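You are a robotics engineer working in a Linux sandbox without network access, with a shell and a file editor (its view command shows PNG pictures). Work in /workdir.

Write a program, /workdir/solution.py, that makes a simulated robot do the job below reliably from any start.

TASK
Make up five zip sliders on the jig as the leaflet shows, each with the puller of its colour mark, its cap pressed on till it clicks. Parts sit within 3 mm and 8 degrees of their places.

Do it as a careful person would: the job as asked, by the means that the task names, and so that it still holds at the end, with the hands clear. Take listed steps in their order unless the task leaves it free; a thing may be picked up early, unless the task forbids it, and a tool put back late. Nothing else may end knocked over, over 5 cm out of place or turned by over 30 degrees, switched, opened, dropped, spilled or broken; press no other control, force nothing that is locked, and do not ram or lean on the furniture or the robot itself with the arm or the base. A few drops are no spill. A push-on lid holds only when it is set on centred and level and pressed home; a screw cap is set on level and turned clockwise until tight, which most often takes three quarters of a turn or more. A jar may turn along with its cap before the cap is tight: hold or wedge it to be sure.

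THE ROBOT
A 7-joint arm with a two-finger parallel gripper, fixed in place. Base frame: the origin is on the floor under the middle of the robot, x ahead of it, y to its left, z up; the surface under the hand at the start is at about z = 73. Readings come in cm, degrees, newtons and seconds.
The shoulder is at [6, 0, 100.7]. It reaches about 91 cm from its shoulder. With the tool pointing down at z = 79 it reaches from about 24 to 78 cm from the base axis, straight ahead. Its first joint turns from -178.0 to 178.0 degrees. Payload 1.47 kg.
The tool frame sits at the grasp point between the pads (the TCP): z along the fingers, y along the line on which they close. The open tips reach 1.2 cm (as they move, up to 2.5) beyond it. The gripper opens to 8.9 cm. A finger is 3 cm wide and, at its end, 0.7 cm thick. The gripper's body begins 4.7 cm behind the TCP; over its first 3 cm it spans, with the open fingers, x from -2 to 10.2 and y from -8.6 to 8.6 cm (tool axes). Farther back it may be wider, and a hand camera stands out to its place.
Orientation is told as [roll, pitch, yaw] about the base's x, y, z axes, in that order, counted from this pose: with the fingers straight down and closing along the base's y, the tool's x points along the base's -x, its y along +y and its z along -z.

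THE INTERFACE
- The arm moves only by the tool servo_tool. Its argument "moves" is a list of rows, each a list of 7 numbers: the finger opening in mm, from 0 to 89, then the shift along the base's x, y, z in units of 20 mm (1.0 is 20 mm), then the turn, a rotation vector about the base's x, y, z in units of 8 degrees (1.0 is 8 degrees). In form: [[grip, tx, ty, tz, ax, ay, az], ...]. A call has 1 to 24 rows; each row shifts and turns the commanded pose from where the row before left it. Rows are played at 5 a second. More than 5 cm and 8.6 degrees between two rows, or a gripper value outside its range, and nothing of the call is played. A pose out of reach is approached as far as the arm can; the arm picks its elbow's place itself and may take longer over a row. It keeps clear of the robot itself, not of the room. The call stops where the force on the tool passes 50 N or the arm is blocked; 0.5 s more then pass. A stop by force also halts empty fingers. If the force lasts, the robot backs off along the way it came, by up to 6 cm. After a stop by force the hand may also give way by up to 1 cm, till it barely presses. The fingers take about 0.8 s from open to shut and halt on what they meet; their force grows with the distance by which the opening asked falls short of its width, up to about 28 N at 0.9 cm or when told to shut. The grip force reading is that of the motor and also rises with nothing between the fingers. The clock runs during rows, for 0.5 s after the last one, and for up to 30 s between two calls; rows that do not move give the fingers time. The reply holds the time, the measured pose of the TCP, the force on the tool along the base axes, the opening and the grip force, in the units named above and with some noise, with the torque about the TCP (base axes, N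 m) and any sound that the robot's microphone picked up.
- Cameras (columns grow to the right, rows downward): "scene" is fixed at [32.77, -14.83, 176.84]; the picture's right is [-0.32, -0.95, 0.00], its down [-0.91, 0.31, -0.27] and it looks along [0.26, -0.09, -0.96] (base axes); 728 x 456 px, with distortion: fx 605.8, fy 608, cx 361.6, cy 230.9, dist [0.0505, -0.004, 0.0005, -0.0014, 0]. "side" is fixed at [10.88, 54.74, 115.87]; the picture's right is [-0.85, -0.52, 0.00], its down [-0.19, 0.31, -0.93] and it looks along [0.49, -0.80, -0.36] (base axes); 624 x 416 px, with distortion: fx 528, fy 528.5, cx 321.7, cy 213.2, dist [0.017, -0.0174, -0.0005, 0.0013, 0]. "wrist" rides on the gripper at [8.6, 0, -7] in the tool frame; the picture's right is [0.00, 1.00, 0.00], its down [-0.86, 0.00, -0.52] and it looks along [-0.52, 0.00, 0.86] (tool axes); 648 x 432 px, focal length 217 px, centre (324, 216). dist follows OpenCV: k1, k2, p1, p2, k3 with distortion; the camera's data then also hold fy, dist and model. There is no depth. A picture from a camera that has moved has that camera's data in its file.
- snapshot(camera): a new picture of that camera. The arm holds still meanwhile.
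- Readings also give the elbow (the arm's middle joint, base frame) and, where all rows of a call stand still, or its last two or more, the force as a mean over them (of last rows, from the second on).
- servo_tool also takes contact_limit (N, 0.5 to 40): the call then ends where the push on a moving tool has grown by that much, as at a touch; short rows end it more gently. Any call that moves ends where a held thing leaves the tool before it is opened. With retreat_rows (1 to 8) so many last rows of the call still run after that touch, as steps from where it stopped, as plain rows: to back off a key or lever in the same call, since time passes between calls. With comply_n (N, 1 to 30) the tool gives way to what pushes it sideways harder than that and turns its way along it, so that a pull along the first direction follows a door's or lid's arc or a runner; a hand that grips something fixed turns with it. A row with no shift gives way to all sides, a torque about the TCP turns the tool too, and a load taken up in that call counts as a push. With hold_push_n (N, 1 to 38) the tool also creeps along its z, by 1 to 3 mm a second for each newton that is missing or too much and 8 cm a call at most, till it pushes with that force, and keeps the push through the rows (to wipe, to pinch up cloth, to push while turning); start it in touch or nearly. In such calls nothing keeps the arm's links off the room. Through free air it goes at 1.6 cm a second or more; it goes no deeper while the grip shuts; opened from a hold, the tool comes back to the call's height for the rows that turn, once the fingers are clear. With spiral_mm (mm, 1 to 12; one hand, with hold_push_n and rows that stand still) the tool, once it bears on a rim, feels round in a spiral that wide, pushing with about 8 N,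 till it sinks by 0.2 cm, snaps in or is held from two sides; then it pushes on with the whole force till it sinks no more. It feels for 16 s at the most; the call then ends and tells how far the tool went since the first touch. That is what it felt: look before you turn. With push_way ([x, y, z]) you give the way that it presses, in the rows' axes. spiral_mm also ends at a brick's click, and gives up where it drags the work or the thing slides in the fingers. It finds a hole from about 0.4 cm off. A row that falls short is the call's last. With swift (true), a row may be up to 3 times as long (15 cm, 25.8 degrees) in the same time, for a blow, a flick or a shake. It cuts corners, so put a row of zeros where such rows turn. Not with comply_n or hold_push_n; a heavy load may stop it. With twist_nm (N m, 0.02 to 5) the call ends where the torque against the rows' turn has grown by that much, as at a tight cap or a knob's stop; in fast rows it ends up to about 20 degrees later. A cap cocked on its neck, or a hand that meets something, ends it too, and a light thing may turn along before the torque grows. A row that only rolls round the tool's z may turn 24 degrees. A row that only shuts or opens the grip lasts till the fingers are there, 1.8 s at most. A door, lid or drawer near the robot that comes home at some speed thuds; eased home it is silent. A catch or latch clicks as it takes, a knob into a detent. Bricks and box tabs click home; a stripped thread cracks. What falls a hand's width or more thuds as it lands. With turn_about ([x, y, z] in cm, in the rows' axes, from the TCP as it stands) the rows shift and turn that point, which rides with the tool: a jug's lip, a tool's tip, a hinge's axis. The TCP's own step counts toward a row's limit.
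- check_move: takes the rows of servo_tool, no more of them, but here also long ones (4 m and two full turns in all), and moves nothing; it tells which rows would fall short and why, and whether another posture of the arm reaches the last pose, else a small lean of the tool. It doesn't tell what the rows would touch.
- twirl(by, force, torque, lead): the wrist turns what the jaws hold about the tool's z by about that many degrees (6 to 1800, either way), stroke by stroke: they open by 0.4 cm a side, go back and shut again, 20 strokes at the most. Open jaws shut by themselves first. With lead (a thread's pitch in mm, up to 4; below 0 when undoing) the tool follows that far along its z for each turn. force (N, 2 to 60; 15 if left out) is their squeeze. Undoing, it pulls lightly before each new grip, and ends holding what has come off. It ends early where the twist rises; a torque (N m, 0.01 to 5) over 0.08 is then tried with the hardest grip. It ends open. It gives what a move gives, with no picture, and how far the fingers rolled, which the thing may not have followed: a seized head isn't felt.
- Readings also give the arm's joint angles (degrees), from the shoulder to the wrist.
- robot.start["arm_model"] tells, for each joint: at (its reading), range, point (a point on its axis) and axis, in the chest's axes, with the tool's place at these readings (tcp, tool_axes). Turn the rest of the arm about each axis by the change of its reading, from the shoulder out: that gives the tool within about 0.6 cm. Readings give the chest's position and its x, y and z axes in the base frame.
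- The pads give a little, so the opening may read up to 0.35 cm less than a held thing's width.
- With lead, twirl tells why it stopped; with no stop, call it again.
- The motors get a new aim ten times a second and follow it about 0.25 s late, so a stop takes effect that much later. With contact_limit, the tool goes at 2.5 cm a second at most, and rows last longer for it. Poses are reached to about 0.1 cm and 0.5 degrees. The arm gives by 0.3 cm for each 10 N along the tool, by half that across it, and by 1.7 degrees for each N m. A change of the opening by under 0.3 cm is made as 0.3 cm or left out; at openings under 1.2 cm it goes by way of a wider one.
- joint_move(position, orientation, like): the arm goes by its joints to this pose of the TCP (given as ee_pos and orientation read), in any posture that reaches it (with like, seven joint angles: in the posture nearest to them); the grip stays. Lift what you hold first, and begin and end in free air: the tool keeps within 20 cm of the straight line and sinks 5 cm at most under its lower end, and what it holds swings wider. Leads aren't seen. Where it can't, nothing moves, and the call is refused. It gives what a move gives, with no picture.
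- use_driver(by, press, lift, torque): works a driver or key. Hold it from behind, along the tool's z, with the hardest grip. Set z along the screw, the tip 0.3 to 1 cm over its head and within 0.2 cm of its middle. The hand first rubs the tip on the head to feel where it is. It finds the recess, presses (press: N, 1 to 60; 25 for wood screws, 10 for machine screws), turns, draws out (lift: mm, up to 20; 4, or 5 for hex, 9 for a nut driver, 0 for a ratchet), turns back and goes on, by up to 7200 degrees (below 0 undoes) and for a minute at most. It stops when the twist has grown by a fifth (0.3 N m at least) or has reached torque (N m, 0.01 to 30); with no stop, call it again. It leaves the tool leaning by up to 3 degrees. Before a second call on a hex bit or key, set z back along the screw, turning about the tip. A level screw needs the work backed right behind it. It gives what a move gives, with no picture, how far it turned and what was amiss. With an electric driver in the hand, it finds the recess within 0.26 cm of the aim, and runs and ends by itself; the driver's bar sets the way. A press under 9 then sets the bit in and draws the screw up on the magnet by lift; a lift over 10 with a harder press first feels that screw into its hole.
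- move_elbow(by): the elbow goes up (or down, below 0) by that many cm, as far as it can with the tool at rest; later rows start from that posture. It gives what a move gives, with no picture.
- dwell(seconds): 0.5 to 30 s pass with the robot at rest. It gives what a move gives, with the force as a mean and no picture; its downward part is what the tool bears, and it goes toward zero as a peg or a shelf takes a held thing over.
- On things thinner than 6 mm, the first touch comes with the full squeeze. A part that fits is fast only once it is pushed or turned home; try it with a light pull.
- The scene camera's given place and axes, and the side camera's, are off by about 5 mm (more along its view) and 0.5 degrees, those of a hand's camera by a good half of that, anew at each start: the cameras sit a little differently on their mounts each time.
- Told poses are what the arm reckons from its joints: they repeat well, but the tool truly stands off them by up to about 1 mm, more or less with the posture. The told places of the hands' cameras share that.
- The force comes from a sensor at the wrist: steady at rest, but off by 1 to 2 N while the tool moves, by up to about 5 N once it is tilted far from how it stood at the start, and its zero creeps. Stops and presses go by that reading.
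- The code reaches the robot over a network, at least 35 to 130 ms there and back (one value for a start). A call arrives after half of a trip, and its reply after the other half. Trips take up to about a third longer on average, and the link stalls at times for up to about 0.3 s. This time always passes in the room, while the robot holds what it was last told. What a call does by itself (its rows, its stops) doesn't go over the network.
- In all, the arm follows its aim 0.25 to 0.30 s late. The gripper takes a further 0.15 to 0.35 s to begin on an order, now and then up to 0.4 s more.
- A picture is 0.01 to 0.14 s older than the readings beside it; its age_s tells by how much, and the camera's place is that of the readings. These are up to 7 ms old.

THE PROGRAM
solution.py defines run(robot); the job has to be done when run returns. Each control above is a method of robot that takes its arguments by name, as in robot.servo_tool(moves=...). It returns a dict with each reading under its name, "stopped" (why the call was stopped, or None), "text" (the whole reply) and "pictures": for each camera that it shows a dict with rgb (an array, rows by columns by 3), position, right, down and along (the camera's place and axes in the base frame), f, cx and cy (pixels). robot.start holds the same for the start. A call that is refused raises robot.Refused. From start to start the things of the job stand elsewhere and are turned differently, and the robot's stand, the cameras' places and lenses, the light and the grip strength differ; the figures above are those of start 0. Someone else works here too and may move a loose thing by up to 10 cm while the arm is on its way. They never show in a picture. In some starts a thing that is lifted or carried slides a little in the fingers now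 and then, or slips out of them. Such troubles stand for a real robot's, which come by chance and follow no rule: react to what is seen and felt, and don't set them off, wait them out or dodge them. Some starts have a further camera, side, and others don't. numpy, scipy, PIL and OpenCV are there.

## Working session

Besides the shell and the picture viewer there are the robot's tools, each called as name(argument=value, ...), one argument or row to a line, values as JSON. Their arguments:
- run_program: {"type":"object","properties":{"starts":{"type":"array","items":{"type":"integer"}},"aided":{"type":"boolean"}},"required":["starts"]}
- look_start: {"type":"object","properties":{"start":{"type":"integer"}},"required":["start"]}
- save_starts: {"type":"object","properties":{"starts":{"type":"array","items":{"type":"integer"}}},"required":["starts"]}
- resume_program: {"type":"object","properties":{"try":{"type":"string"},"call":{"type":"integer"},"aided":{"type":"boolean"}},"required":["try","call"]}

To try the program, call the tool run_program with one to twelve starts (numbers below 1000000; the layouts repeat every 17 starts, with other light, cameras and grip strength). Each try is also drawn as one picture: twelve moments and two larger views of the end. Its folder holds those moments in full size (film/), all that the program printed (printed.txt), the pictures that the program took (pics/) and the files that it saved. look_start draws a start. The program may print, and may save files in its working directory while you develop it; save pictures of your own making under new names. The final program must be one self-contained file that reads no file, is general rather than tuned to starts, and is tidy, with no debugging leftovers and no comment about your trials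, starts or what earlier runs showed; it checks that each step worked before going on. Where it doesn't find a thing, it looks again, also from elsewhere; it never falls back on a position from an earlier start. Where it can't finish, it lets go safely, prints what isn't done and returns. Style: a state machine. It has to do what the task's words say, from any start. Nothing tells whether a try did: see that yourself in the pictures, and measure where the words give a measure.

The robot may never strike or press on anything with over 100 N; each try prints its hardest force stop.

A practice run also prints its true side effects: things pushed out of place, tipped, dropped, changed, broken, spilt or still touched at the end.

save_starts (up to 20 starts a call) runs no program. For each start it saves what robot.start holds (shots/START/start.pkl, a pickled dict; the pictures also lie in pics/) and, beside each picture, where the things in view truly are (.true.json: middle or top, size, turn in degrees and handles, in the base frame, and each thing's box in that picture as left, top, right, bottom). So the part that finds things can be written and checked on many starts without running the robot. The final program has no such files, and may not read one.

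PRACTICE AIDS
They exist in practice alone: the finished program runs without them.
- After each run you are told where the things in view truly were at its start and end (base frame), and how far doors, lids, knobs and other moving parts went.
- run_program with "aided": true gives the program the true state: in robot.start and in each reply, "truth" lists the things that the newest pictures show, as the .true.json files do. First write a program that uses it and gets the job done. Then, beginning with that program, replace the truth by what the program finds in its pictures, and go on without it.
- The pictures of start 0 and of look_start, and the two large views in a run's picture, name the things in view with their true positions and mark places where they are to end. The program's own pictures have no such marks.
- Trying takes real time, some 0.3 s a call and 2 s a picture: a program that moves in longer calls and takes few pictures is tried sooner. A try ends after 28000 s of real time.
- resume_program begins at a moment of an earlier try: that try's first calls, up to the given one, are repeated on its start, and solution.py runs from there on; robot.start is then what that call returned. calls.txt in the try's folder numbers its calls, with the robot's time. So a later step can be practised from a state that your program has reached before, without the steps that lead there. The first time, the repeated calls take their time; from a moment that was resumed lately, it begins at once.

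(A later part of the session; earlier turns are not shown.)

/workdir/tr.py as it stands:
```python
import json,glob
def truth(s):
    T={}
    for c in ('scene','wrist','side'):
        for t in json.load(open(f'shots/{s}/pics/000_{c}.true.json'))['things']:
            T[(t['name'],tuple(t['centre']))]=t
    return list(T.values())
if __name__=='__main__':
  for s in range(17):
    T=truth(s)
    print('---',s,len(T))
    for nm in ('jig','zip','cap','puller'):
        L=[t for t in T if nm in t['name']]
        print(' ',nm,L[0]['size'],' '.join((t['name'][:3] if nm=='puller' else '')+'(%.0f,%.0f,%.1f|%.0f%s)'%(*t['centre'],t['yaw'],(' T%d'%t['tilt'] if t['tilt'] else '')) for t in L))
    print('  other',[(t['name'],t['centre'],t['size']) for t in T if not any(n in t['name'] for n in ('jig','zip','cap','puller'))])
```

```bash
cd /workdir; sed -i "s/print(' ',nm,L\[0\]\['size'\],/print(' ',nm,/; s/(%.0f,%.0f,%.1f|/(%.1f,%.1f,%.1f|/" tr.py; python3 tr.py | grep -v "other \[\]"
```

```text
--- 0 16
  jig (59.3,-22.5,74.8|-90)
  zip (65.1,3.3,74.8|-85) (48.0,15.5,74.6|-29 T27) (69.7,14.7,74.8|62) (49.6,-27.2,74.8|101) (57.7,12.1,74.8|120)
  cap (72.4,-8.2,74.3|-156) (69.6,0.1,74.3|-112) (57.3,0.0,74.3|38) (74.3,-22.0,73.4|64) (49.9,-6.9,74.3|97)
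  puller red(52.7,-48.9,74.8|-87) yel(63.7,-43.5,74.8|-91) gre(52.7,-54.9,74.8|-88) blu(52.7,-43.0,74.8|-90) ora(63.7,-50.4,74.8|-88)
--- 1 16
  jig (64.3,2.5,74.8|-90)
  zip (62.3,34.1,74.8|-44) (65.2,40.7,74.5|-176 T27) (51.4,9.4,74.6|-108 T29) (56.3,24.3,74.8|-66) (54.2,37.2,74.8|72)
  cap (67.5,19.8,74.3|-24) (71.4,39.7,74.3|144) (55.0,30.5,74.3|135) (77.1,19.4,74.3|172) (70.5,26.1,74.3|-37)
  puller red(57.7,-23.9,74.8|-87) yel(68.7,-18.5,74.8|-91) gre(57.7,-29.9,74.8|-88) blu(57.7,-18.0,74.8|-90) ora(68.7,-25.4,74.8|-88)
--- 2 16
  jig (59.3,-12.5,74.8|-90)
  zip (70.4,12.1,74.8|39) (59.6,18.5,74.8|99) (69.2,20.2,74.8|-68) (46.5,-13.9,74.6|41 T31) (62.9,11.9,74.8|13)
  cap (71.7,-0.9,74.3|134) (45.9,24.3,73.5|-163 T90) (52.5,20.6,74.3|-90) (73.6,6.8,74.1|122 T47) (53.6,14.0,74.3|8)
  puller red(52.7,-38.9,74.8|-87) yel(63.7,-33.5,74.8|-91) gre(52.7,-44.9,74.8|-88) blu(52.7,-33.0,74.8|-90) ora(63.7,-40.4,74.8|-88)
--- 3 16
  jig (59.3,-7.5,74.8|-90)
  zip (47.3,31.4,74.4|34 T18) (55.3,31.6,74.3|-167 T17) (71.4,25.4,74.8|-46) (47.0,-13.1,74.8|131) (46.1,9.9,74.5|-106 T24)
  cap (75.1,4.1,73.4|153 T180) (57.0,26.8,74.3|175) (58.3,9.7,74.3|-161) (70.8,-12.4,74.3|-21) (53.6,12.1,74.3|13)
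  puller red(52.7,-33.9,74.8|-87) yel(63.7,-28.5,74.8|-91) gre(52.7,-39.9,74.8|-88) blu(52.7,-28.0,74.8|-90) ora(63.7,-35.4,74.8|-88)
--- 4 16
  jig (59.3,-12.5,74.8|-90)
  zip (46.0,6.8,74.4|166 T27) (63.6,22.5,74.8|5) (56.0,6.7,74.8|13) (45.5,-17.4,74.3|-94 T18) (61.5,13.5,74.8|43)
  cap (68.0,6.3,74.3|115) (53.9,26.4,73.4|156) (69.8,23.0,74.3|-93) (72.5,-1.2,74.3|-165) (71.1,16.0,74.3|-146)
  puller red(52.7,-38.9,74.8|-87) yel(63.7,-33.5,74.8|-91) gre(52.7,-44.9,74.8|-88) blu(52.7,-33.0,74.8|-90) ora(63.7,-40.4,74.8|-88)
--- 5 15
  jig 
  zip (60.5,23.4,74.8|-173) (50.4,24.7,74.8|-43) (70.7,21.4,74.8|74) (50.2,-21.3,74.8|5) (49.3,-7.0,74.8|-68)
  cap (74.5,-13.5,73.4|175) (49.4,14.2,74.3|-135) (66.5,24.8,74.3|-145) (68.9,-15.8,74.3|73) (55.8,22.5,74.3|8)
  puller red(52.7,-38.9,74.8|-87) yel(63.7,-33.5,74.8|-91) gre(52.7,-44.9,74.8|-88) blu(52.7,-33.0,74.8|-90) ora(63.7,-40.4,74.8|-88)
--- 6 15
  jig 
  zip (60.8,17.5,74.8|-88) (46.1,-3.6,74.4|-20 T27) (47.2,17.5,74.8|174) (74.0,10.2,74.4|167 T26) (47.5,2.0,74.8|-20)
  cap (68.6,-23.6,74.3|25) (71.3,18.1,74.3|147) (60.8,13.7,74.3|151) (72.6,-22.5,74.3|21) (67.0,22.2,74.3|80)
  puller red(52.7,-38.9,74.8|-87) yel(63.7,-33.5,74.8|-91) gre(52.7,-44.9,74.8|-88) blu(52.7,-33.0,74.8|-90) ora(63.7,-40.4,74.8|-88)
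--- 7 16
  jig (59.3,-22.5,74.8|-90)
  zip (48.1,-30.1,74.8|158) (69.8,13.4,74.8|-64) (62.2,5.0,74.8|40) (46.2,8.7,74.5|-175 T34) (49.7,16.3,73.9|-87)
  cap (74.3,-12.1,73.4|-101) (71.4,7.1,74.3|-11) (50.6,-20.3,74.3|18) (69.0,-24.1,74.3|118) (57.1,6.3,74.3|-97)
  puller red(52.7,-48.9,74.8|-87) yel(63.7,-43.5,74.8|-91) gre(52.7,-54.9,74.8|-88) blu(52.7,-43.0,74.8|-90) ora(63.7,-50.4,74.8|-88)
--- 8 16
  jig (59.3,-12.5,74.8|-90)
  zip (46.1,-0.7,74.4|-28 T26) (48.0,-6.0,74.8|-53) (57.6,15.2,74.8|56) (65.0,23.7,74.8|-110) (72.0,21.3,74.8|-75)
  cap (75.1,-20.0,73.4|156 T180) (47.1,17.1,74.3|91) (73.6,12.2,74.0|93 T32) (69.7,-9.6,74.3|-134) (56.9,9.0,74.3|-78)
  puller red(52.7,-38.9,74.8|-87) yel(63.7,-33.5,74.8|-91) gre(52.7,-44.9,74.8|-88) blu(52.7,-33.0,74.8|-90) ora(63.7,-40.4,74.8|-88)
--- 9 15
  jig 
  zip (62.8,26.2,74.4|69 T31) (46.0,-4.0,74.3|10 T29) (69.3,12.4,74.8|162) (48.1,10.0,74.8|-36) (49.6,1.3,74.8|102)
  cap (70.1,2.4,74.3|64) (70.9,22.8,74.3|-34) (56.4,24.4,74.3|-73) (74.1,-17.0,73.9|124 T24) (55.7,18.4,74.3|158)
  puller red(52.7,-38.9,74.8|-87) yel(63.7,-33.5,74.8|-91) gre(52.7,-44.9,74.8|-88) blu(52.7,-33.0,74.8|-90) ora(63.7,-40.4,74.8|-88)
--- 10 16
  jig (59.3,-2.5,74.8|-90)
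  zip (51.3,21.3,74.8|92) (61.1,27.9,74.8|146) (47.3,5.8,74.8|-28) (46.1,-9.1,74.4|10 T33) (46.0,23.3,74.5|-133 T23)
  cap (72.5,16.2,74.3|-136) (48.7,17.3,74.3|64) (61.9,35.5,74.1|-169 T38) (72.1,2.9,74.3|-116) (50.6,31.1,74.3|-90)
  puller red(52.7,-28.9,74.8|-87) yel(63.7,-23.5,74.8|-91) gre(52.7,-34.9,74.8|-88) blu(52.7,-23.0,74.8|-90) ora(63.7,-30.4,74.8|-88)
--- 11 16
  jig (59.3,-12.5,74.8|-90)
  zip (70.9,9.5,74.8|101) (74.1,17.6,74.3|-12 T28) (45.9,21.4,74.4|-37 T21) (46.4,-9.8,74.6|118 T26) (59.8,12.2,74.8|172)
  cap (72.2,-7.6,74.3|-96) (61.6,22.2,74.3|-147) (53.3,5.1,74.3|12) (71.0,-2.0,74.3|-151) (67.1,14.7,74.3|-104)
  puller red(52.7,-38.9,74.8|-87) yel(63.7,-33.5,74.8|-91) gre(52.7,-44.9,74.8|-88) blu(52.7,-33.0,74.8|-90) ora(63.7,-40.4,74.8|-88)
--- 12 15
  jig 
  zip (53.8,-13.1,74.8|-74) (52.4,26.5,74.3|124 T20) (66.9,26.1,74.4|54 T21) (75.3,22.4,74.8|-149) (53.9,5.3,74.8|79)
  cap (74.1,-10.3,74.3|132) (61.8,11.5,74.3|-42) (60.3,20.5,74.3|-116) (74.3,-16.6,74.3|-161) (66.1,17.0,74.3|28)
  puller red(57.7,-38.9,74.8|-87) yel(68.7,-33.5,74.8|-91) gre(57.7,-44.9,74.8|-88) blu(57.7,-33.0,74.8|-90) ora(68.7,-40.4,74.8|-88)
--- 13 16
  jig (59.3,-12.5,74.8|-90)
  zip (56.4,12.6,74.8|76) (46.2,-4.6,74.5|116 T22) (65.5,26.4,74.4|165 T18) (45.9,11.0,74.4|79 T20) (50.3,25.5,74.6|22 T28)
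  cap (70.1,-5.3,74.3|161) (46.4,15.3,74.0|-126 T36) (65.0,21.4,74.3|19) (73.7,5.4,74.0|-88 T31) (71.5,17.8,74.3|74)
  puller red(52.7,-38.9,74.8|-87) yel(63.7,-33.5,74.8|-91) gre(52.7,-44.9,74.8|-88) blu(52.7,-33.0,74.8|-90) ora(63.7,-40.4,74.8|-88)
--- 14 16
  jig (59.3,-12.5,74.8|-90)
  zip (63.9,23.7,74.8|-75) (69.5,24.9,74.8|31) (62.5,13.2,74.8|-20) (57.8,7.5,74.8|-109) (45.5,16.5,74.3|-111 T18)
  cap (70.9,-0.1,74.3|139) (48.4,2.0,74.3|18) (54.1,23.8,74.3|-44) (74.0,-18.7,73.9|117 T25) (45.7,12.5,73.4|-115)
  puller red(52.7,-38.9,74.8|-87) yel(63.7,-33.5,74.8|-91) gre(52.7,-44.9,74.8|-88) blu(52.7,-33.0,74.8|-90) ora(63.7,-40.4,74.8|-88)
--- 15 16
  jig (64.3,-2.5,74.8|-90)
  zip (52.2,-1.5,74.8|60) (51.4,35.6,74.4|138 T36) (68.5,20.4,74.8|2) (51.5,18.3,74.6|121 T27) (62.3,27.6,74.8|-168)
  cap (75.2,13.1,74.3|-93) (73.9,19.9,74.3|76) (52.4,12.1,74.3|-34) (73.7,-10.1,74.3|136) (67.6,36.9,73.4|-76 T180)
  puller red(57.7,-28.9,74.8|-87) yel(68.7,-23.5,74.8|-91) gre(57.7,-34.9,74.8|-88) blu(57.7,-23.0,74.8|-90) ora(68.7,-30.4,74.8|-88)
--- 16 16
  jig (59.3,-22.5,74.8|-90)
  zip (51.2,9.3,74.8|-94) (49.3,-21.8,74.8|-169) (68.7,11.5,74.8|56) (49.3,-15.2,74.8|93) (59.5,13.1,74.8|174)
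  cap (71.8,-11.9,74.3|175) (47.6,-12.1,74.3|-94) (45.4,3.0,73.4|-5 T180) (64.5,-3.5,74.3|-146) (53.0,4.3,74.3|154)
  puller red(52.7,-48.9,74.8|-87) yel(63.7,-43.5,74.8|-91) gre(52.7,-54.9,74.8|-88) blu(52.7,-43.0,74.8|-90) ora(63.7,-50.4,74.8|-88)
```

```bash
cd /workdir; cat > lib0.py <<'E'
import numpy as np, cv2, pickle, math
from scipy.spatial.transform import Rotation as Rot
R0=np.diag([-1.,1.,-1.])
def tool_R(o): return Rot.from_euler('xyz',o,degrees=True).as_matrix()@R0
def rz(a): return Rot.from_euler('z',a,degrees=True).as_matrix()
def ry(a): return Rot.from_euler('y',a,degrees=True).as_matrix()
def rx(a): return Rot.from_euler('x',a,degrees=True).as_matrix()
class Arm:
    def __init__(s,robot):
        s.r=robot; s.last=robot.start; s.grip=min(89,robot.start['opening']*10); s.log=[]
        s.sync()
    def sync(s):
        s.p=np.array(s.last['ee_pos'],float); s.R=tool_R(s.last['orientation'])
    def rows(s,p,R,step=4.0,ang=8.0):
        d=np.array(p)-s.p; w=Rot.from_matrix(R@s.R.T).as_rotvec(degrees=True)
        n=max(1,int(math.ceil(max(np.linalg.norm(d)/step,np.linalg.norm(w)/ang))))
        return [[s.grip,*(d/n/2),*(w/n/8)] for _ in range(n)]
    def go(s,p,R=None,grip=None,step=4.0,still=0,**kw):
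        if R is None: R=s.R
        if grip is not None: s.grip=grip
        rows=s.rows(p,R,step)+[[s.grip,0,0,0,0,0,0]]*still
        for i in range(0,len(rows),24):
            s.last=s.r.servo_tool(moves=[[float(v) for v in r] for r in rows[i:i+24]],**kw)
        s.p=np.array(p,float); s.R=R
        l=s.last
        print('go',np.round(p,2),'->',l['t'],l['ee_pos'],l['orientation'],l['contact_force'],l['opening'],l['stopped'],list(l.get('pictures',{})))
        if l['stopped']: print(l['text']); s.sync()
        return l
    def snap(s,cam='wrist',tag=''):
        r=s.r.snapshot(camera=cam); s.log.append((tag,r)); return r
    def save(s,name='log.pkl'): pickle.dump(s.log,open(name,'wb'))
E
cat > e1.py <<'E'
def run(robot):
    a=Arm(robot)
    a.go([50,-22,100],R0); print(a.last['text']); print(a.last.keys())
    # leaflet
    for y in (-9,-21,-33):
        for (x,z,pit) in ((68,90,-30),(70,98,-30)):
            a.go([x,y,z],ry(pit)@R0,still=2); r=a.snap(tag='leaf')
    print(r['text']); print(r.keys())
    a.go([60,-22,95],R0)
    for p in ([59,-22,86],[59,-22,80],[61,-17,78.5],[58,-46,82],[53,-46,78.5],[58,12,82],[58,12,78]):
        a.go([a.p[0],a.p[1],86],R0)
        a.go([p[0],p[1],86],R0)
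        a.go(p,R0,still=2); a.snap(tag='obj')
    a.go([58,12,95],R0)
    a.save()
E
cat lib0.py e1.py > solution.py
```

```text
(no output)
```

run_program(
  starts=[0],
  aided=true,
)

```text
start 0: the program ran to its end; ended at 47 s after 43 calls; force stops 0; side effects: none; picture: runs/002_start0/film.png
truly, at the start (base frame, cm): zip slider middle [65.1, 3.3, 74.8], turned -85.0 degrees; red enamel puller middle [52.7, -48.9, 74.8], turned -87.0 degrees; zip slider middle [48.0, 15.5, 74.6], turned -29.0 degrees; yellow enamel puller middle [63.7, -43.5, 74.8], turned -91.0 degrees; zip slider middle [69.7, 14.7, 74.8], turned 62.0 degrees; green enamel puller middle [52.7, -54.9, 74.8], turned -88.0 degrees; zip slider middle [49.6, -27.2, 74.8], turned 101.0 degrees; blue enamel puller middle [52.7, -43.0, 74.8], turned -90.0 degrees; zip slider middle [57.7, 12.1, 74.8], turned 120.0 degrees; orange enamel puller middle [63.7, -50.4, 74.8], turned -88.0 degrees; slider cap middle [72.4, -8.2, 74.3], turned -156.0 degrees; slider cap middle [69.6, 0.1, 74.3], turned -112.0 degrees; slider cap middle [57.3, 0.0, 74.3], turned 38.0 degrees; slider cap middle [74.3, -22.0, 73.4], turned 64.0 degrees; slider cap middle [49.9, -6.9, 74.3], turned 97.0 degrees; slider jig middle [59.3, -22.5, 74.8], turned -90.0 degrees
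truly, at the end (base frame, cm): zip slider middle [65.1, 3.3, 74.8], turned -85.0 degrees; red enamel puller middle [52.7, -48.9, 74.8], turned -87.0 degrees; zip slider middle [48.0, 15.5, 74.6], turned -29.0 degrees; yellow enamel puller middle [63.7, -43.5, 74.8], turned -91.0 degrees; zip slider middle [69.7, 14.7, 74.8], turned 62.0 degrees; green enamel puller middle [52.7, -54.9, 74.8], turned -88.0 degrees; zip slider middle [49.6, -27.2, 74.8], turned 101.0 degrees; blue enamel puller middle [52.7, -43.0, 74.8], turned -90.0 degrees; zip slider middle [57.7, 12.1, 74.8], turned 120.0 degrees; orange enamel puller middle [63.7, -50.4, 74.8], turned -88.0 degrees; slider cap middle [72.4, -8.2, 74.3], turned -156.0 degrees; slider cap middle [69.6, 0.1, 74.3], turned -112.0 degrees; slider cap middle [57.3, 0.0, 74.3], turned 38.0 degrees; slider cap middle [74.3, -22.0, 73.4], turned 64.0 degrees; slider cap middle [49.9, -6.9, 74.3], turned 97.0 degrees; slider jig middle [59.3, -22.5, 74.8], turned -90.0 degrees
.0, 0.1] 8.87 None []
go [ 68 -33  90] -> 11.6 [68.03, -32.98, 90.0] [0.0, -30.1, -0.1] [0.0, 0.1, 0.1] 8.87 None []
go [ 70 -33  98] -> 13.3 [70.01, -32.99, 98.05] [0.0, -30.1, -0.1] [0.1, 0.0, 0.0] 8.87 None []
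taken
dict_keys(['stopped', 'text', 'taken', 'truth', 'pictures'])
go [ 60 -22  95] -> 14.9 [60.02, -22.02, 95.06] [-0.1, -0.4, -0.1] [0.1, 0.1, 0.3] 8.87 None []
go [ 60. -22.  86.] -> 16.1 [60.04, -21.95, 86.04] [-0.1, -0.2, -0.1] [0.1, 0.4, 0.0] 8.87 None []
go [ 59 -22  86] -> 17.0 [59.06, -21.99, 85.98] [-0.1, -0.2, -0.1] [0.0, 0.0, 0.0] 8.87 None []
go [ 59 -22  86] -> 18.2 [59.08, -21.97, 85.98] [-0.1, -0.2, -0.1] [0.0, -0.1, 0.0] 8.87 None []
go [ 59. -22.  86.] -> 19.1 [59.08, -21.97, 85.99] [-0.1, -0.2, -0.1] [0.1, 0.1, 0.1] 8.87 None []
go [ 59 -22  86] -> 20.0 [59.08, -21.97, 85.98] [-0.1, -0.2, -0.1] [0.1, 0.1, 0.0] 8.87 None []
go [ 59 -22  80] -> 21.4 [58.99, -22.04, 80.04] [0.0, -0.2, -0.1] [0.0, 0.1, 0.0] 8.87 None []
go [ 59. -22.  86.] -> 22.6 [58.93, -22.0, 85.92] [0.0, -0.2, -0.1] [0.0, 0.2, -0.4] 8.87 None []
go [ 61 -17  86] -> 23.6 [61.05, -16.98, 86.05] [-0.1, -0.2, -0.1] [0.0, -0.1, 0.0] 8.87 None []
go [ 61.  -17.   78.5] -> 25.0 [61.0, -17.0, 78.54] [-0.1, -0.2, -0.1] [0.1, 0.2, 0.0] 8.87 None []
go [ 61. -17.  86.] -> 26.1 [60.95, -16.96, 85.93] [-0.1, -0.2, -0.1] [0.2, 0.2, -0.4] 8.87 None []
go [ 58 -46  86] -> 28.4 [58.04, -45.87, 86.03] [0.1, -0.3, -0.1] [0.2, 0.1, 0.0] 8.87 None []
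go [ 58 -46  82] -> 29.6 [57.96, -45.97, 82.03] [-0.1, -0.2, -0.1] [0.2, -0.1, -0.2] 8.87 None []
go [ 58. -46.  86.] -> 31.4 [57.95, -45.84, 85.86] [0.0, -0.2, -0.1] [0.2, 0.1, -0.1] 8.87 None []
go [ 53 -46  86] -> 33.2 [53.06, -45.94, 86.0] [-0.1, -0.2, -0.1] [0.2, 0.1, 0.1] 8.87 None []
go [ 53.  -46.   78.5] -> 34.6 [53.04, -45.99, 78.51] [0.0, -0.2, -0.1] [0.2, -0.1, -0.1] 8.87 None []
go [ 53. -46.  86.] -> 36.6 [53.04, -45.95, 85.93] [0.0, -0.2, -0.1] [0.1, 0.0, 0.1] 8.87 None []
go [58 12 86] -> 40.2 [57.97, 12.03, 86.06] [-0.1, -0.3, -0.2] [0.1, -0.3, 0.3] 8.87 None []
go [58 12 82] -> 42.3 [57.92, 12.12, 82.05] [-0.1, -0.2, -0.1] [0.2, -0.1, -0.2] 8.87 None []
go [58. 12. 86.] -> 43.2 [57.88, 12.16, 85.97] [-0.1, -0.2, 0.0] [0.0, 0.3, -0.4] 8.87 None []
go [58 12 86] -> 44.0 [57.9, 12.16, 86.04] [-0.1, -0.2, -0.1] [0.2, -0.1, -0.1] 8.87 None []
go [58 12 78] -> 45.5 [57.98, 12.16, 78.01] [-0.1, -0.2, -0.1] [0.1, -0.2, 0.1] 8.87 None []
go [58 12 95] -> 47.2 [57.95, 12.15, 95.02] [0.0, -0.3, -0.1] [0.0, 0.2, 0.0] 8.87 None []
```

```bash
cd /workdir; ls -R runs/002_start0 | head -100; head -40 runs/002_start0/printed.txt; head -5 runs/002_start0/calls.txt; ls
```

```text
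runs/002_start0:
calls.txt
film
film.png
log.pkl
pics
printed.txt
solution.py

runs/002_start0/film:
00_0s.png
01_6s.png
02_12s.png
03_12s.png
04_17s.png
05_23s.png
06_28s.png
07_35s.png
08_40s.png
09_40s.png
10_45s.png
11_47s.png

runs/002_start0/pics:
000_scene.json
000_scene.png
000_side.json
000_side.png
000_wrist.json
000_wrist.png
003_wrist.json
003_wrist.png
006_wrist.json
006_wrist.png
008_wrist.json
008_wrist.png
010_wrist.json
010_wrist.png
013_wrist.json
013_wrist.png
015_wrist.json
015_wrist.png
021_wrist.json
021_wrist.png
025_wrist.json
025_wrist.png
030_wrist.json
030_wrist.png
035_wrist.json
035_wrist.png
040_wrist.json
040_wrist.png
045_wrist.json
045_wrist.png
050_wrist.json
050_wrist.png
go [ 50 -22 100] -> 1.8 [50.05, -21.98, 100.02] [0.0, 0.2, 0.1] [0.1, 0.2, 0.3] 8.87 None []
t: 1.8
ee_pos: [50.05, -21.98, 100.02]
orientation: [0.0, 0.2, 0.1]
contact_force: [0.1, 0.2, 0.3]
moment: [-0.02, 0.02, 0.0]
opening: 8.87
grip_force: 0.0
joint angles: [-38.6, 3.4, 12.4, 107.5, -0.8, 69.3, 154.0]
elbow: [12.09, -3.4, 129.61]
joints allow a turn about the tool's z of: [20.0, -330.0]
chest position: [0.01, 0.01, 100.7]
chest axes: [[1.0, 0.0, 0.0], [0.0, 1.0, 0.0], [0.0, 0.0, 1.0]]
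dict_keys(['stopped', 'text', 't', 'ee_pos', 'orientation', 'contact_force', 'moment', 'opening', 'grip_force', 'joint angles', 'elbow', "joints allow a turn about the tool's z of", 'chest position', 'chest axes', 'truth', 'pictures'])
go [68 -9 90] -> 4.3 [68.0, -8.91, 89.97] [0.0, -30.0, -0.1] [-0.1, 0.0, 0.2] 8.87 None []
go [70 -9 98] -> 6.0 [70.05, -9.01, 98.03] [0.0, -30.1, -0.1] [-0.1, 0.1, 0.0] 8.87 None []
go [ 68 -21  90] -> 7.9 [68.0, -20.97, 90.0] [0.0, -30.1, -0.1] [-0.1, 0.2, 0.2] 8.87 None []
go [ 70 -21  98] -> 9.6 [70.01, -20.99, 98.01] [0.0, -30.0, -0.1] [-0.1, 0.0, 0.1] 8.87 None []
go [ 68 -33  90] -> 11.6 [68.03, -32.98, 90.0] [0.0, -30.1, -0.1] [0.0, 0.1, 0.1] 8.87 None []
go [ 70 -33  98] -> 13.3 [70.01, -32.99, 98.05] [0.0, -30.1, -0.1] [0.1, 0.0, 0.0] 8.87 None []
taken
dict_keys(['stopped', 'text', 'taken', 'truth', 'pictures'])
go [ 60 -22  95] -> 14.9 [60.02, -22.02, 95.06] [-0.1, -0.4, -0.1] [0.1, 0.1, 0.3] 8.87 None []
go [ 60. -22.  86.] -> 16.1 [60.04, -21.95, 86.04] [-0.1, -0.2, -0.1] [0.1, 0.4, 0.0] 8.87 None []
go [ 59 -22  86] -> 17.0 [59.06, -21.99, 85.98] [-0.1, -0.2, -0.1] [0.0, 0.0, 0.0] 8.87 None []
go [ 59 -22  86] -> 18.2 [59.08, -21.97, 85.98] [-0.1, -0.2, -0.1] [0.0, -0.1, 0.0] 8.87 None []
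go [ 59. -22.  86.] -> 19.1 [59.08, -21.97, 85.99] [-0.1, -0.2, -0.1] [0.1, 0.1, 0.1] 8.87 None []
go [ 59 -22  86] -> 20.0 [59.08, -21.97, 85.98] [-0.1, -0.2, -0.1] [0.1, 0.1, 0.0] 8.87 None []
go [ 59 -22  80] -> 21.4 [58.99, -22.04, 80.04] [0.0, -0.2, -0.1] [0.0, 0.1, 0.0] 8.87 None []
go [ 59. -22.  86.] -> 22.6 [58.93, -22.0, 85.92] [0.0, -0.2, -0.1] [0.0, 0.2, -0.4] 8.87 None []
go [ 61 -17  86] -> 23.6 [61.05, -16.98, 86.05] [-0.1, -0.2, -0.1] [0.0, -0.1, 0.0] 8.87 None []
go [ 61.  -17.   78.5] -> 25.0 [61.0, -17.0, 78.54] [-0.1, -0.2, -0.1] [0.1, 0.2, 0.0] 8.87 None []
go [ 61. -17.  86.] -> 26.1 [60.95, -16.96, 85.93] [-0.1, -0.2, -0.1] [0.2, 0.2, -0.4] 8.87 None []
go [ 58 -46  86] -> 28.4 [58.04, -45.87, 86.03] [0.1, -0.3, -0.1] [0.2, 0.1, 0.0] 8.87 None []
go [ 58 -46  82] -> 29.6 [57.96, -45.97, 82.03] [-0.1, -0.2, -0.1] [0.2, -0.1, -0.2] 8.87 None []
go [ 58. -46.  86.] -> 31.4 [57.95, -45.84, 85.86] [0.0, -0.2, -0.1] [0.2, 0.1, -0.1] 8.87 None []
go [ 53 -46  86] -> 33.2 [53.06, -45.94, 86.0] [-0.1, -0.2, -0.1] [0.2, 0.1, 0.1] 8.87 None []
go [ 53.  -46.   78.5] -> 34.6 [53.04, -45.99, 78.51] [0.0, -0.2, -0.1] [0.2, -0.1, -0.1] 8.87 None []
go [ 53. -46.  86.] -> 36.6 [53.04, -45.95, 85.93] [0.0, -0.2, -0.1] [0.1, 0.0, 0.1] 8.87 None []
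go [58 12 86] -> 40.2 [57.97, 12.03, 86.06] [-0.1, -0.3, -0.2] [0.1, -0.3, 0.3] 8.87 None []
1 1.8 s servo_tool
2 4.3 s servo_tool
3 4.3 s snapshot
4 6.0 s servo_tool
5 6.1 s snapshot
e1.py
lib0.py
pics
runs
shots
solution.py
start0
tr.py
v
```

```bash
cd /workdir; cat > mont.py <<'E'
import sys,cv2,numpy as np
def mont(ims,cols,out,scale=1):
    ims=[cv2.resize(i,None,fx=scale,fy=scale,interpolation=cv2.INTER_CUBIC) if scale!=1 else i for i in ims]
    h=max(i.shape[0] for i in ims); w=max(i.shape[1] for i in ims)
    ims=[cv2.copyMakeBorder(i,0,h-i.shape[0],0,w-i.shape[1],cv2.BORDER_CONSTANT) for i in ims]
    while len(ims)%cols: ims.append(np.zeros_like(ims[0]))
    cv2.imwrite(out,np.vstack([np.hstack(ims[i:i+cols]) for i in range(0,len(ims),cols)]))
if __name__=='__main__':
    out,cols,scale=sys.argv[1],int(sys.argv[2]),float(sys.argv[3])
    mont([cv2.imread(f) for f in sys.argv[4:]],cols,out,scale)
E
python3 -c "
import cv2
from mont import mont
p='runs/002_start0/pics/'
mont([cv2.imread(p+'%03d_wrist.png'%i)[::-1,::-1] for i in (3,6,8,10,13,15)],2,'v/a.png',1.3)
mont([cv2.imread(p+'%03d_wrist.png'%i)[::-1,::-1] for i in (21,25,30,35,40,50)],2,'v/b.png',1.3)
"
```

```text
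(no output)
```

View /workdir/v/a.png

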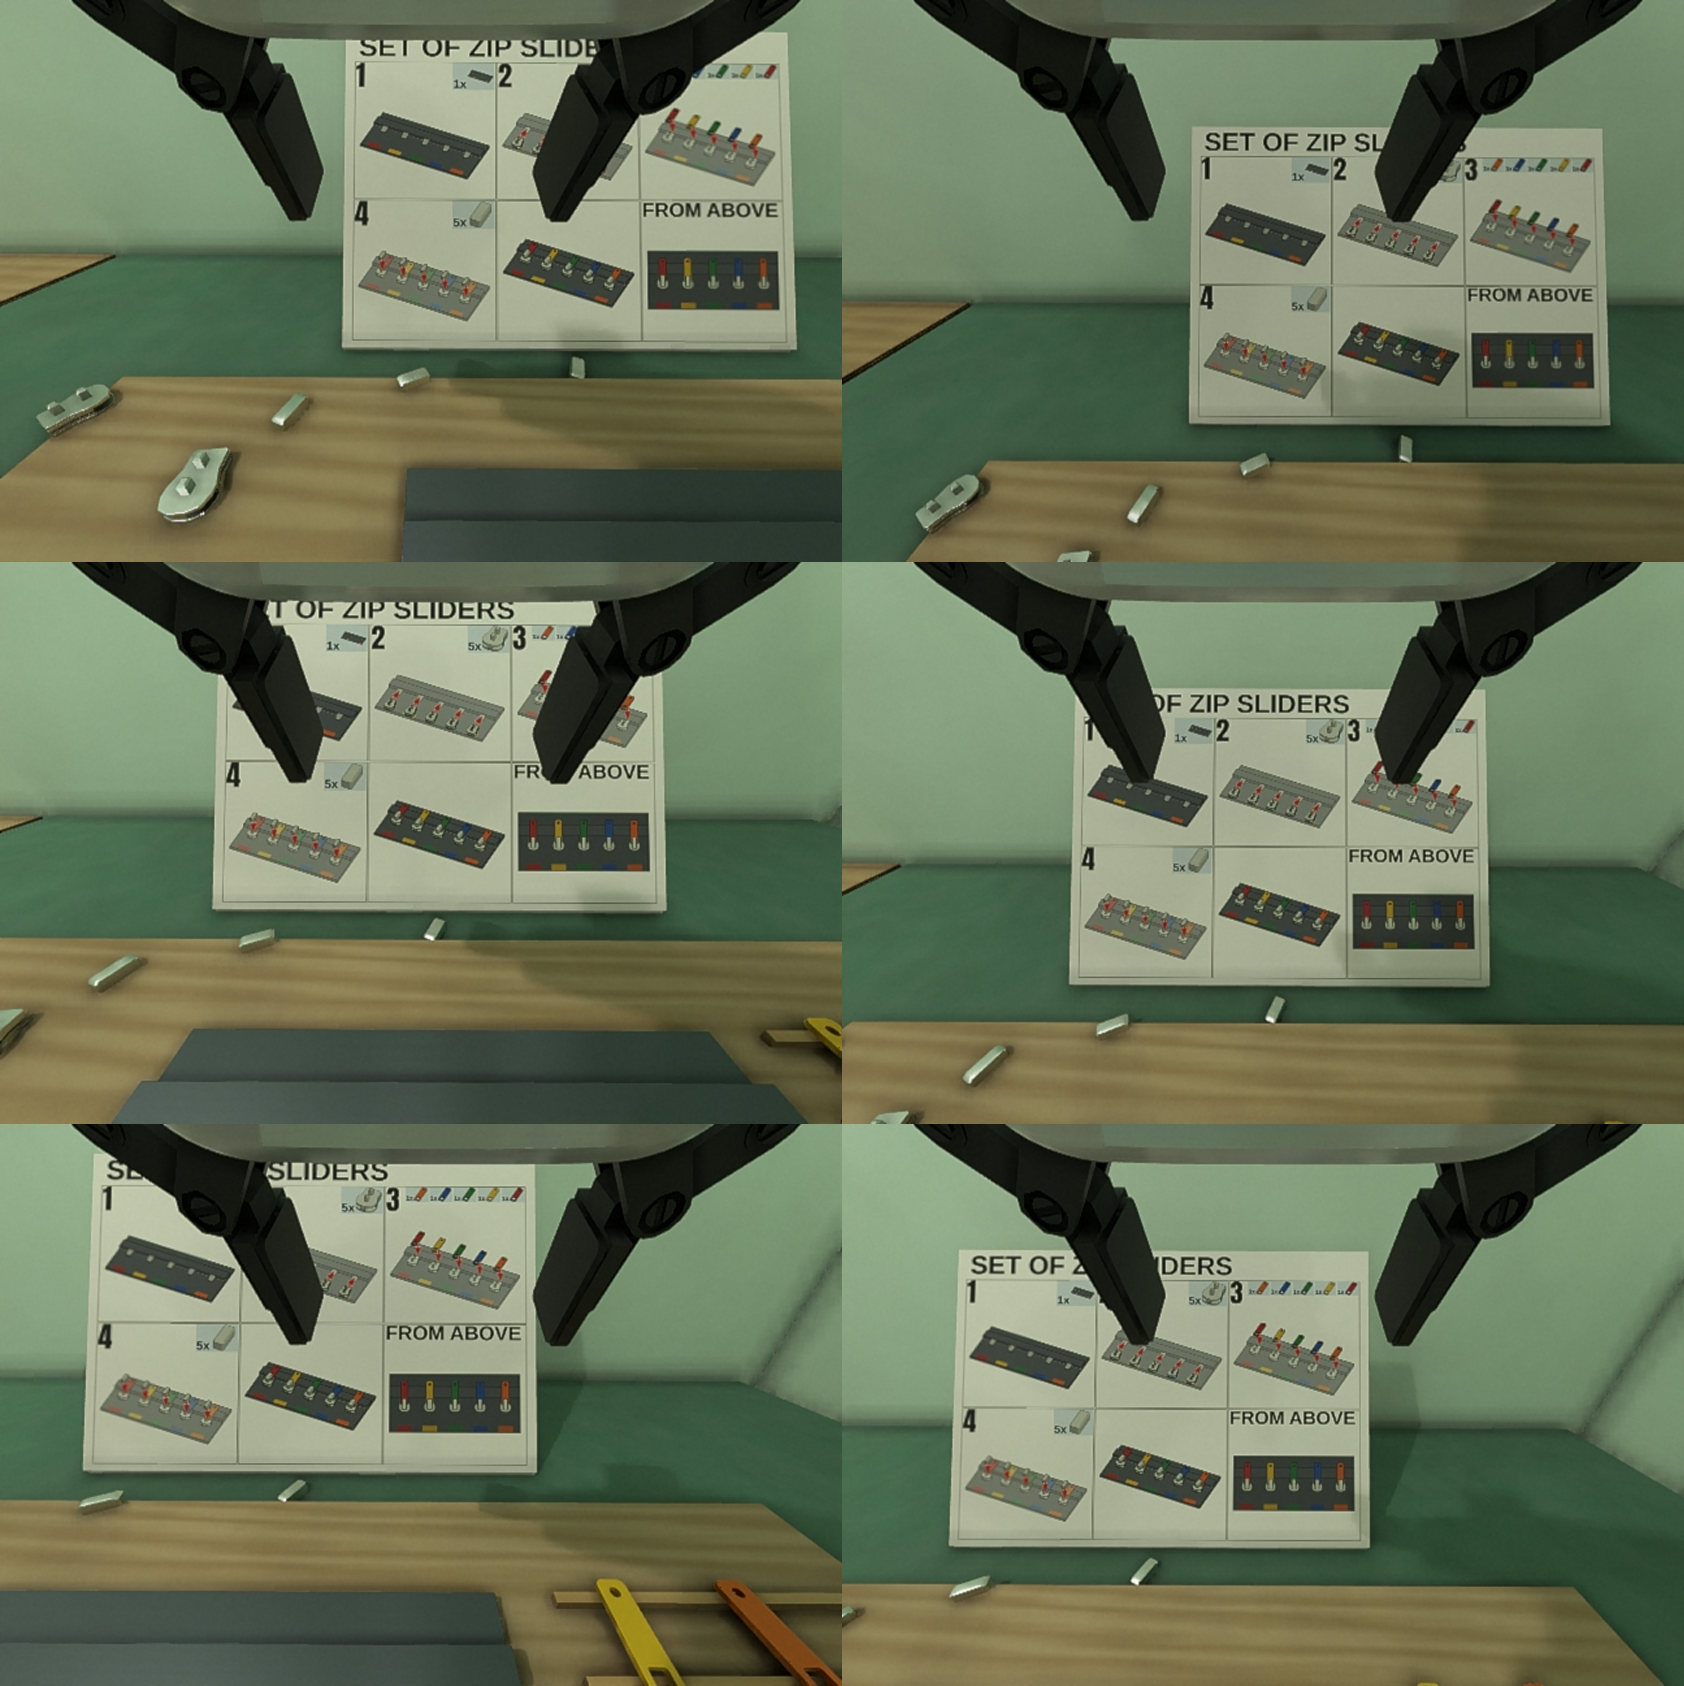

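View /workdir/v/b.png

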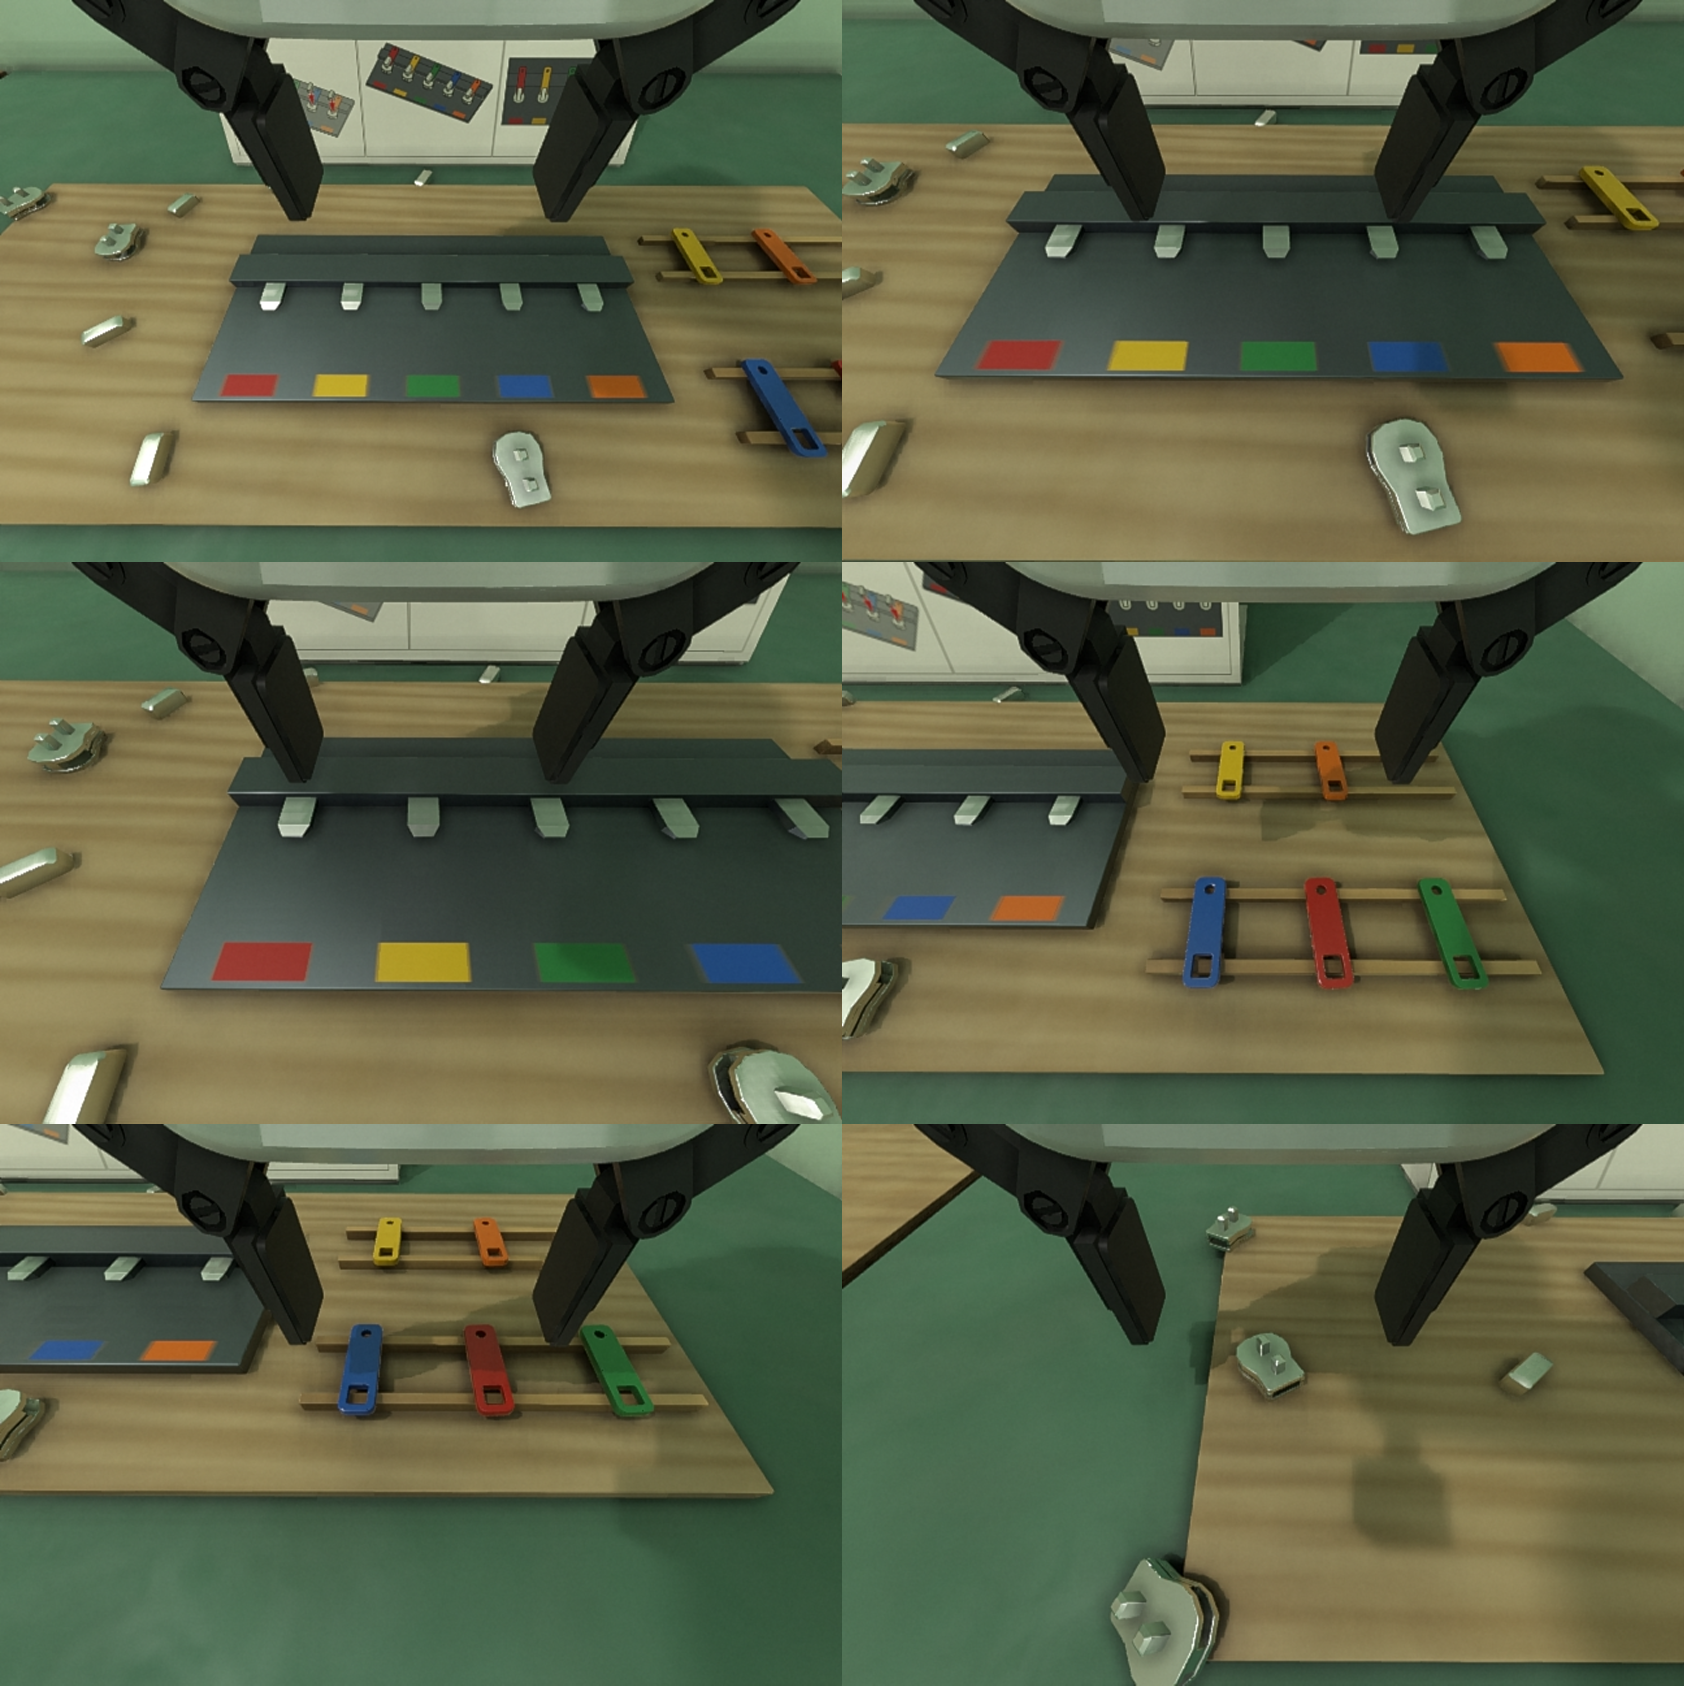

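```bash
cd /workdir; cat > geo.py <<'E'
import json,numpy as np,cv2
def load(p):
    d=json.load(open(p+'.json')); d['rgb']=cv2.imread(p+'.png')[:,:,::-1].copy()
    for k in ('position','right','down','along'): d[k]=np.array(d[k],float)
    return d
def ray(c,u,v):
    d=c['along']+c['right']*(u-c['cx'])/c['f']+c['down']*(v-c['cy'])/c['f']; return d/np.linalg.norm(d)
def tri(obs):
    A=np.zeros((3,3));b=np.zeros(3)
    for c,u,v in obs:
        d=ray(c,u,v);M=np.eye(3)-np.outer(d,d);A+=M;b+=M@c['position']
    return np.linalg.solve(A,b)
def proj(c,P):
    q=np.asarray(P,float)-c['position']; z=q@c['along']
    return np.stack([c['cx']+c['f']*(q@c['right'])/z,c['cy']+c['f']*(q@c['down'])/z],-1)
def onz(c,u,v,z):
    d=ray(c,u,v); return c['position']+d*(z-c['position'][2])/d[2]
def rectify(c,o,ex,ey,w,h,s):
    gx,gy=np.meshgrid((np.arange(int(w*s))+.5)/s-w/2,(np.arange(int(h*s))+.5)/s-h/2)
    P=np.array(o)+gx[...,None]*np.array(ex)+gy[...,None]*np.array(ey)
    uv=proj(c,P).astype(np.float32)-0.5
    return cv2.remap(c['rgb'],uv[...,0],uv[...,1],cv2.INTER_CUBIC)
E
python3 -c "
from geo import *
p='runs/002_start0/pics/'
a=load(p+'006_wrist');b=load(p+'015_wrist')
f=lambda x,y,ox,oy:(648-(x-ox)/1.3,432-(y-oy)/1.3)
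for A,B in (((1192,127),(960,1250)),((1602,129),(1368,1252)),((1189,424),(949,1546)),((1610,425),(1370,1548))):
    print(tri([(a,*f(*A,842,0)),(b,*f(*B,842,1124))]))
"
```

```text
[92.42610599 -1.67821455 99.70227815]
[ 91.73081641 -43.77044696  99.54048481]
[76.92470855 -1.64161279 73.76202223]
[ 76.75869887 -43.72145234  73.59371023]
```

```bash
cd /workdir; cat > e1.py <<'E'
CAM=np.array([8.6,0,-7.])
def run(robot):
    a=Arm(robot)
    J=[t for t in robot.start['truth'] if 'jig' in t['name']] if isinstance(robot.start['truth'],list) else None
    print(robot.start['truth'])
    a.go([55,-22,100],R0)
    n=np.array([-.866,0,.5]);u=np.array([.5,0,.866]);o=np.array([76.85,-22.7,73.7])
    R=ry(-60)@R0
    a.go(o+u*16+n*10,R)
    for s,y in ((24,0),(24,-13.5),(13,-13.5),(13,0),(13,13.5),(26,13.5)):
        a.go(o+u*s+n*3+[0,y,0],R,still=2); a.snap(tag='leaf')
    a.go(o+u*16+n*14,R)
    a.go([60,-22,92],ry(-25)@R0)
    R=ry(-25)@R0
    for c in ([55.5,-22.5,80.5],[55.5,-20,80.5]):
        a.go(np.array(c)-R@CAM,R,still=2); a.snap(tag='jig')
    a.go([60,-22,92],R)
    R=rz(80)@ry(-25)@R0
    a.go([60,-22,92],R)
    for c in ([59.5,-27,80.5],[60.5,-39,80.5]):
        a.go(np.array(c)-R@CAM,R,still=2); a.snap(tag='jig')
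    a.go([60,-22,92],R)
    for yaw in (80,45,11):
        R=rz(yaw)@ry(-25)@R0
        c=np.array([49.6,-27.2,80])-rz(yaw)@[5,0,0]
        a.go(c-R@CAM+[0,0,5],R)
        a.go(c-R@CAM,R,still=2); a.snap(tag='sl')
    a.go([58,-12,92],R)
    for yaw in (7,50,97):
        R=rz(yaw)@ry(-25)@R0
        c=np.array([49.9,-6.9,79.5])-rz(yaw)@[5,0,0]
        a.go(c-R@CAM+[0,0,5],R)
        a.go(c-R@CAM,R,still=2); a.snap(tag='cap')
    a.go([58,-12,95],R0)
    R=ry(-25)@R0
    a.go([58,-43,92],R)
    a.go(np.array([48,-43,80.5])-R@CAM,R,still=2); a.snap(tag='pul')
    a.go([58,-43,95],R0)
    a.save()
E
cat lib0.py e1.py > solution.py
```

```text
(no output)
```

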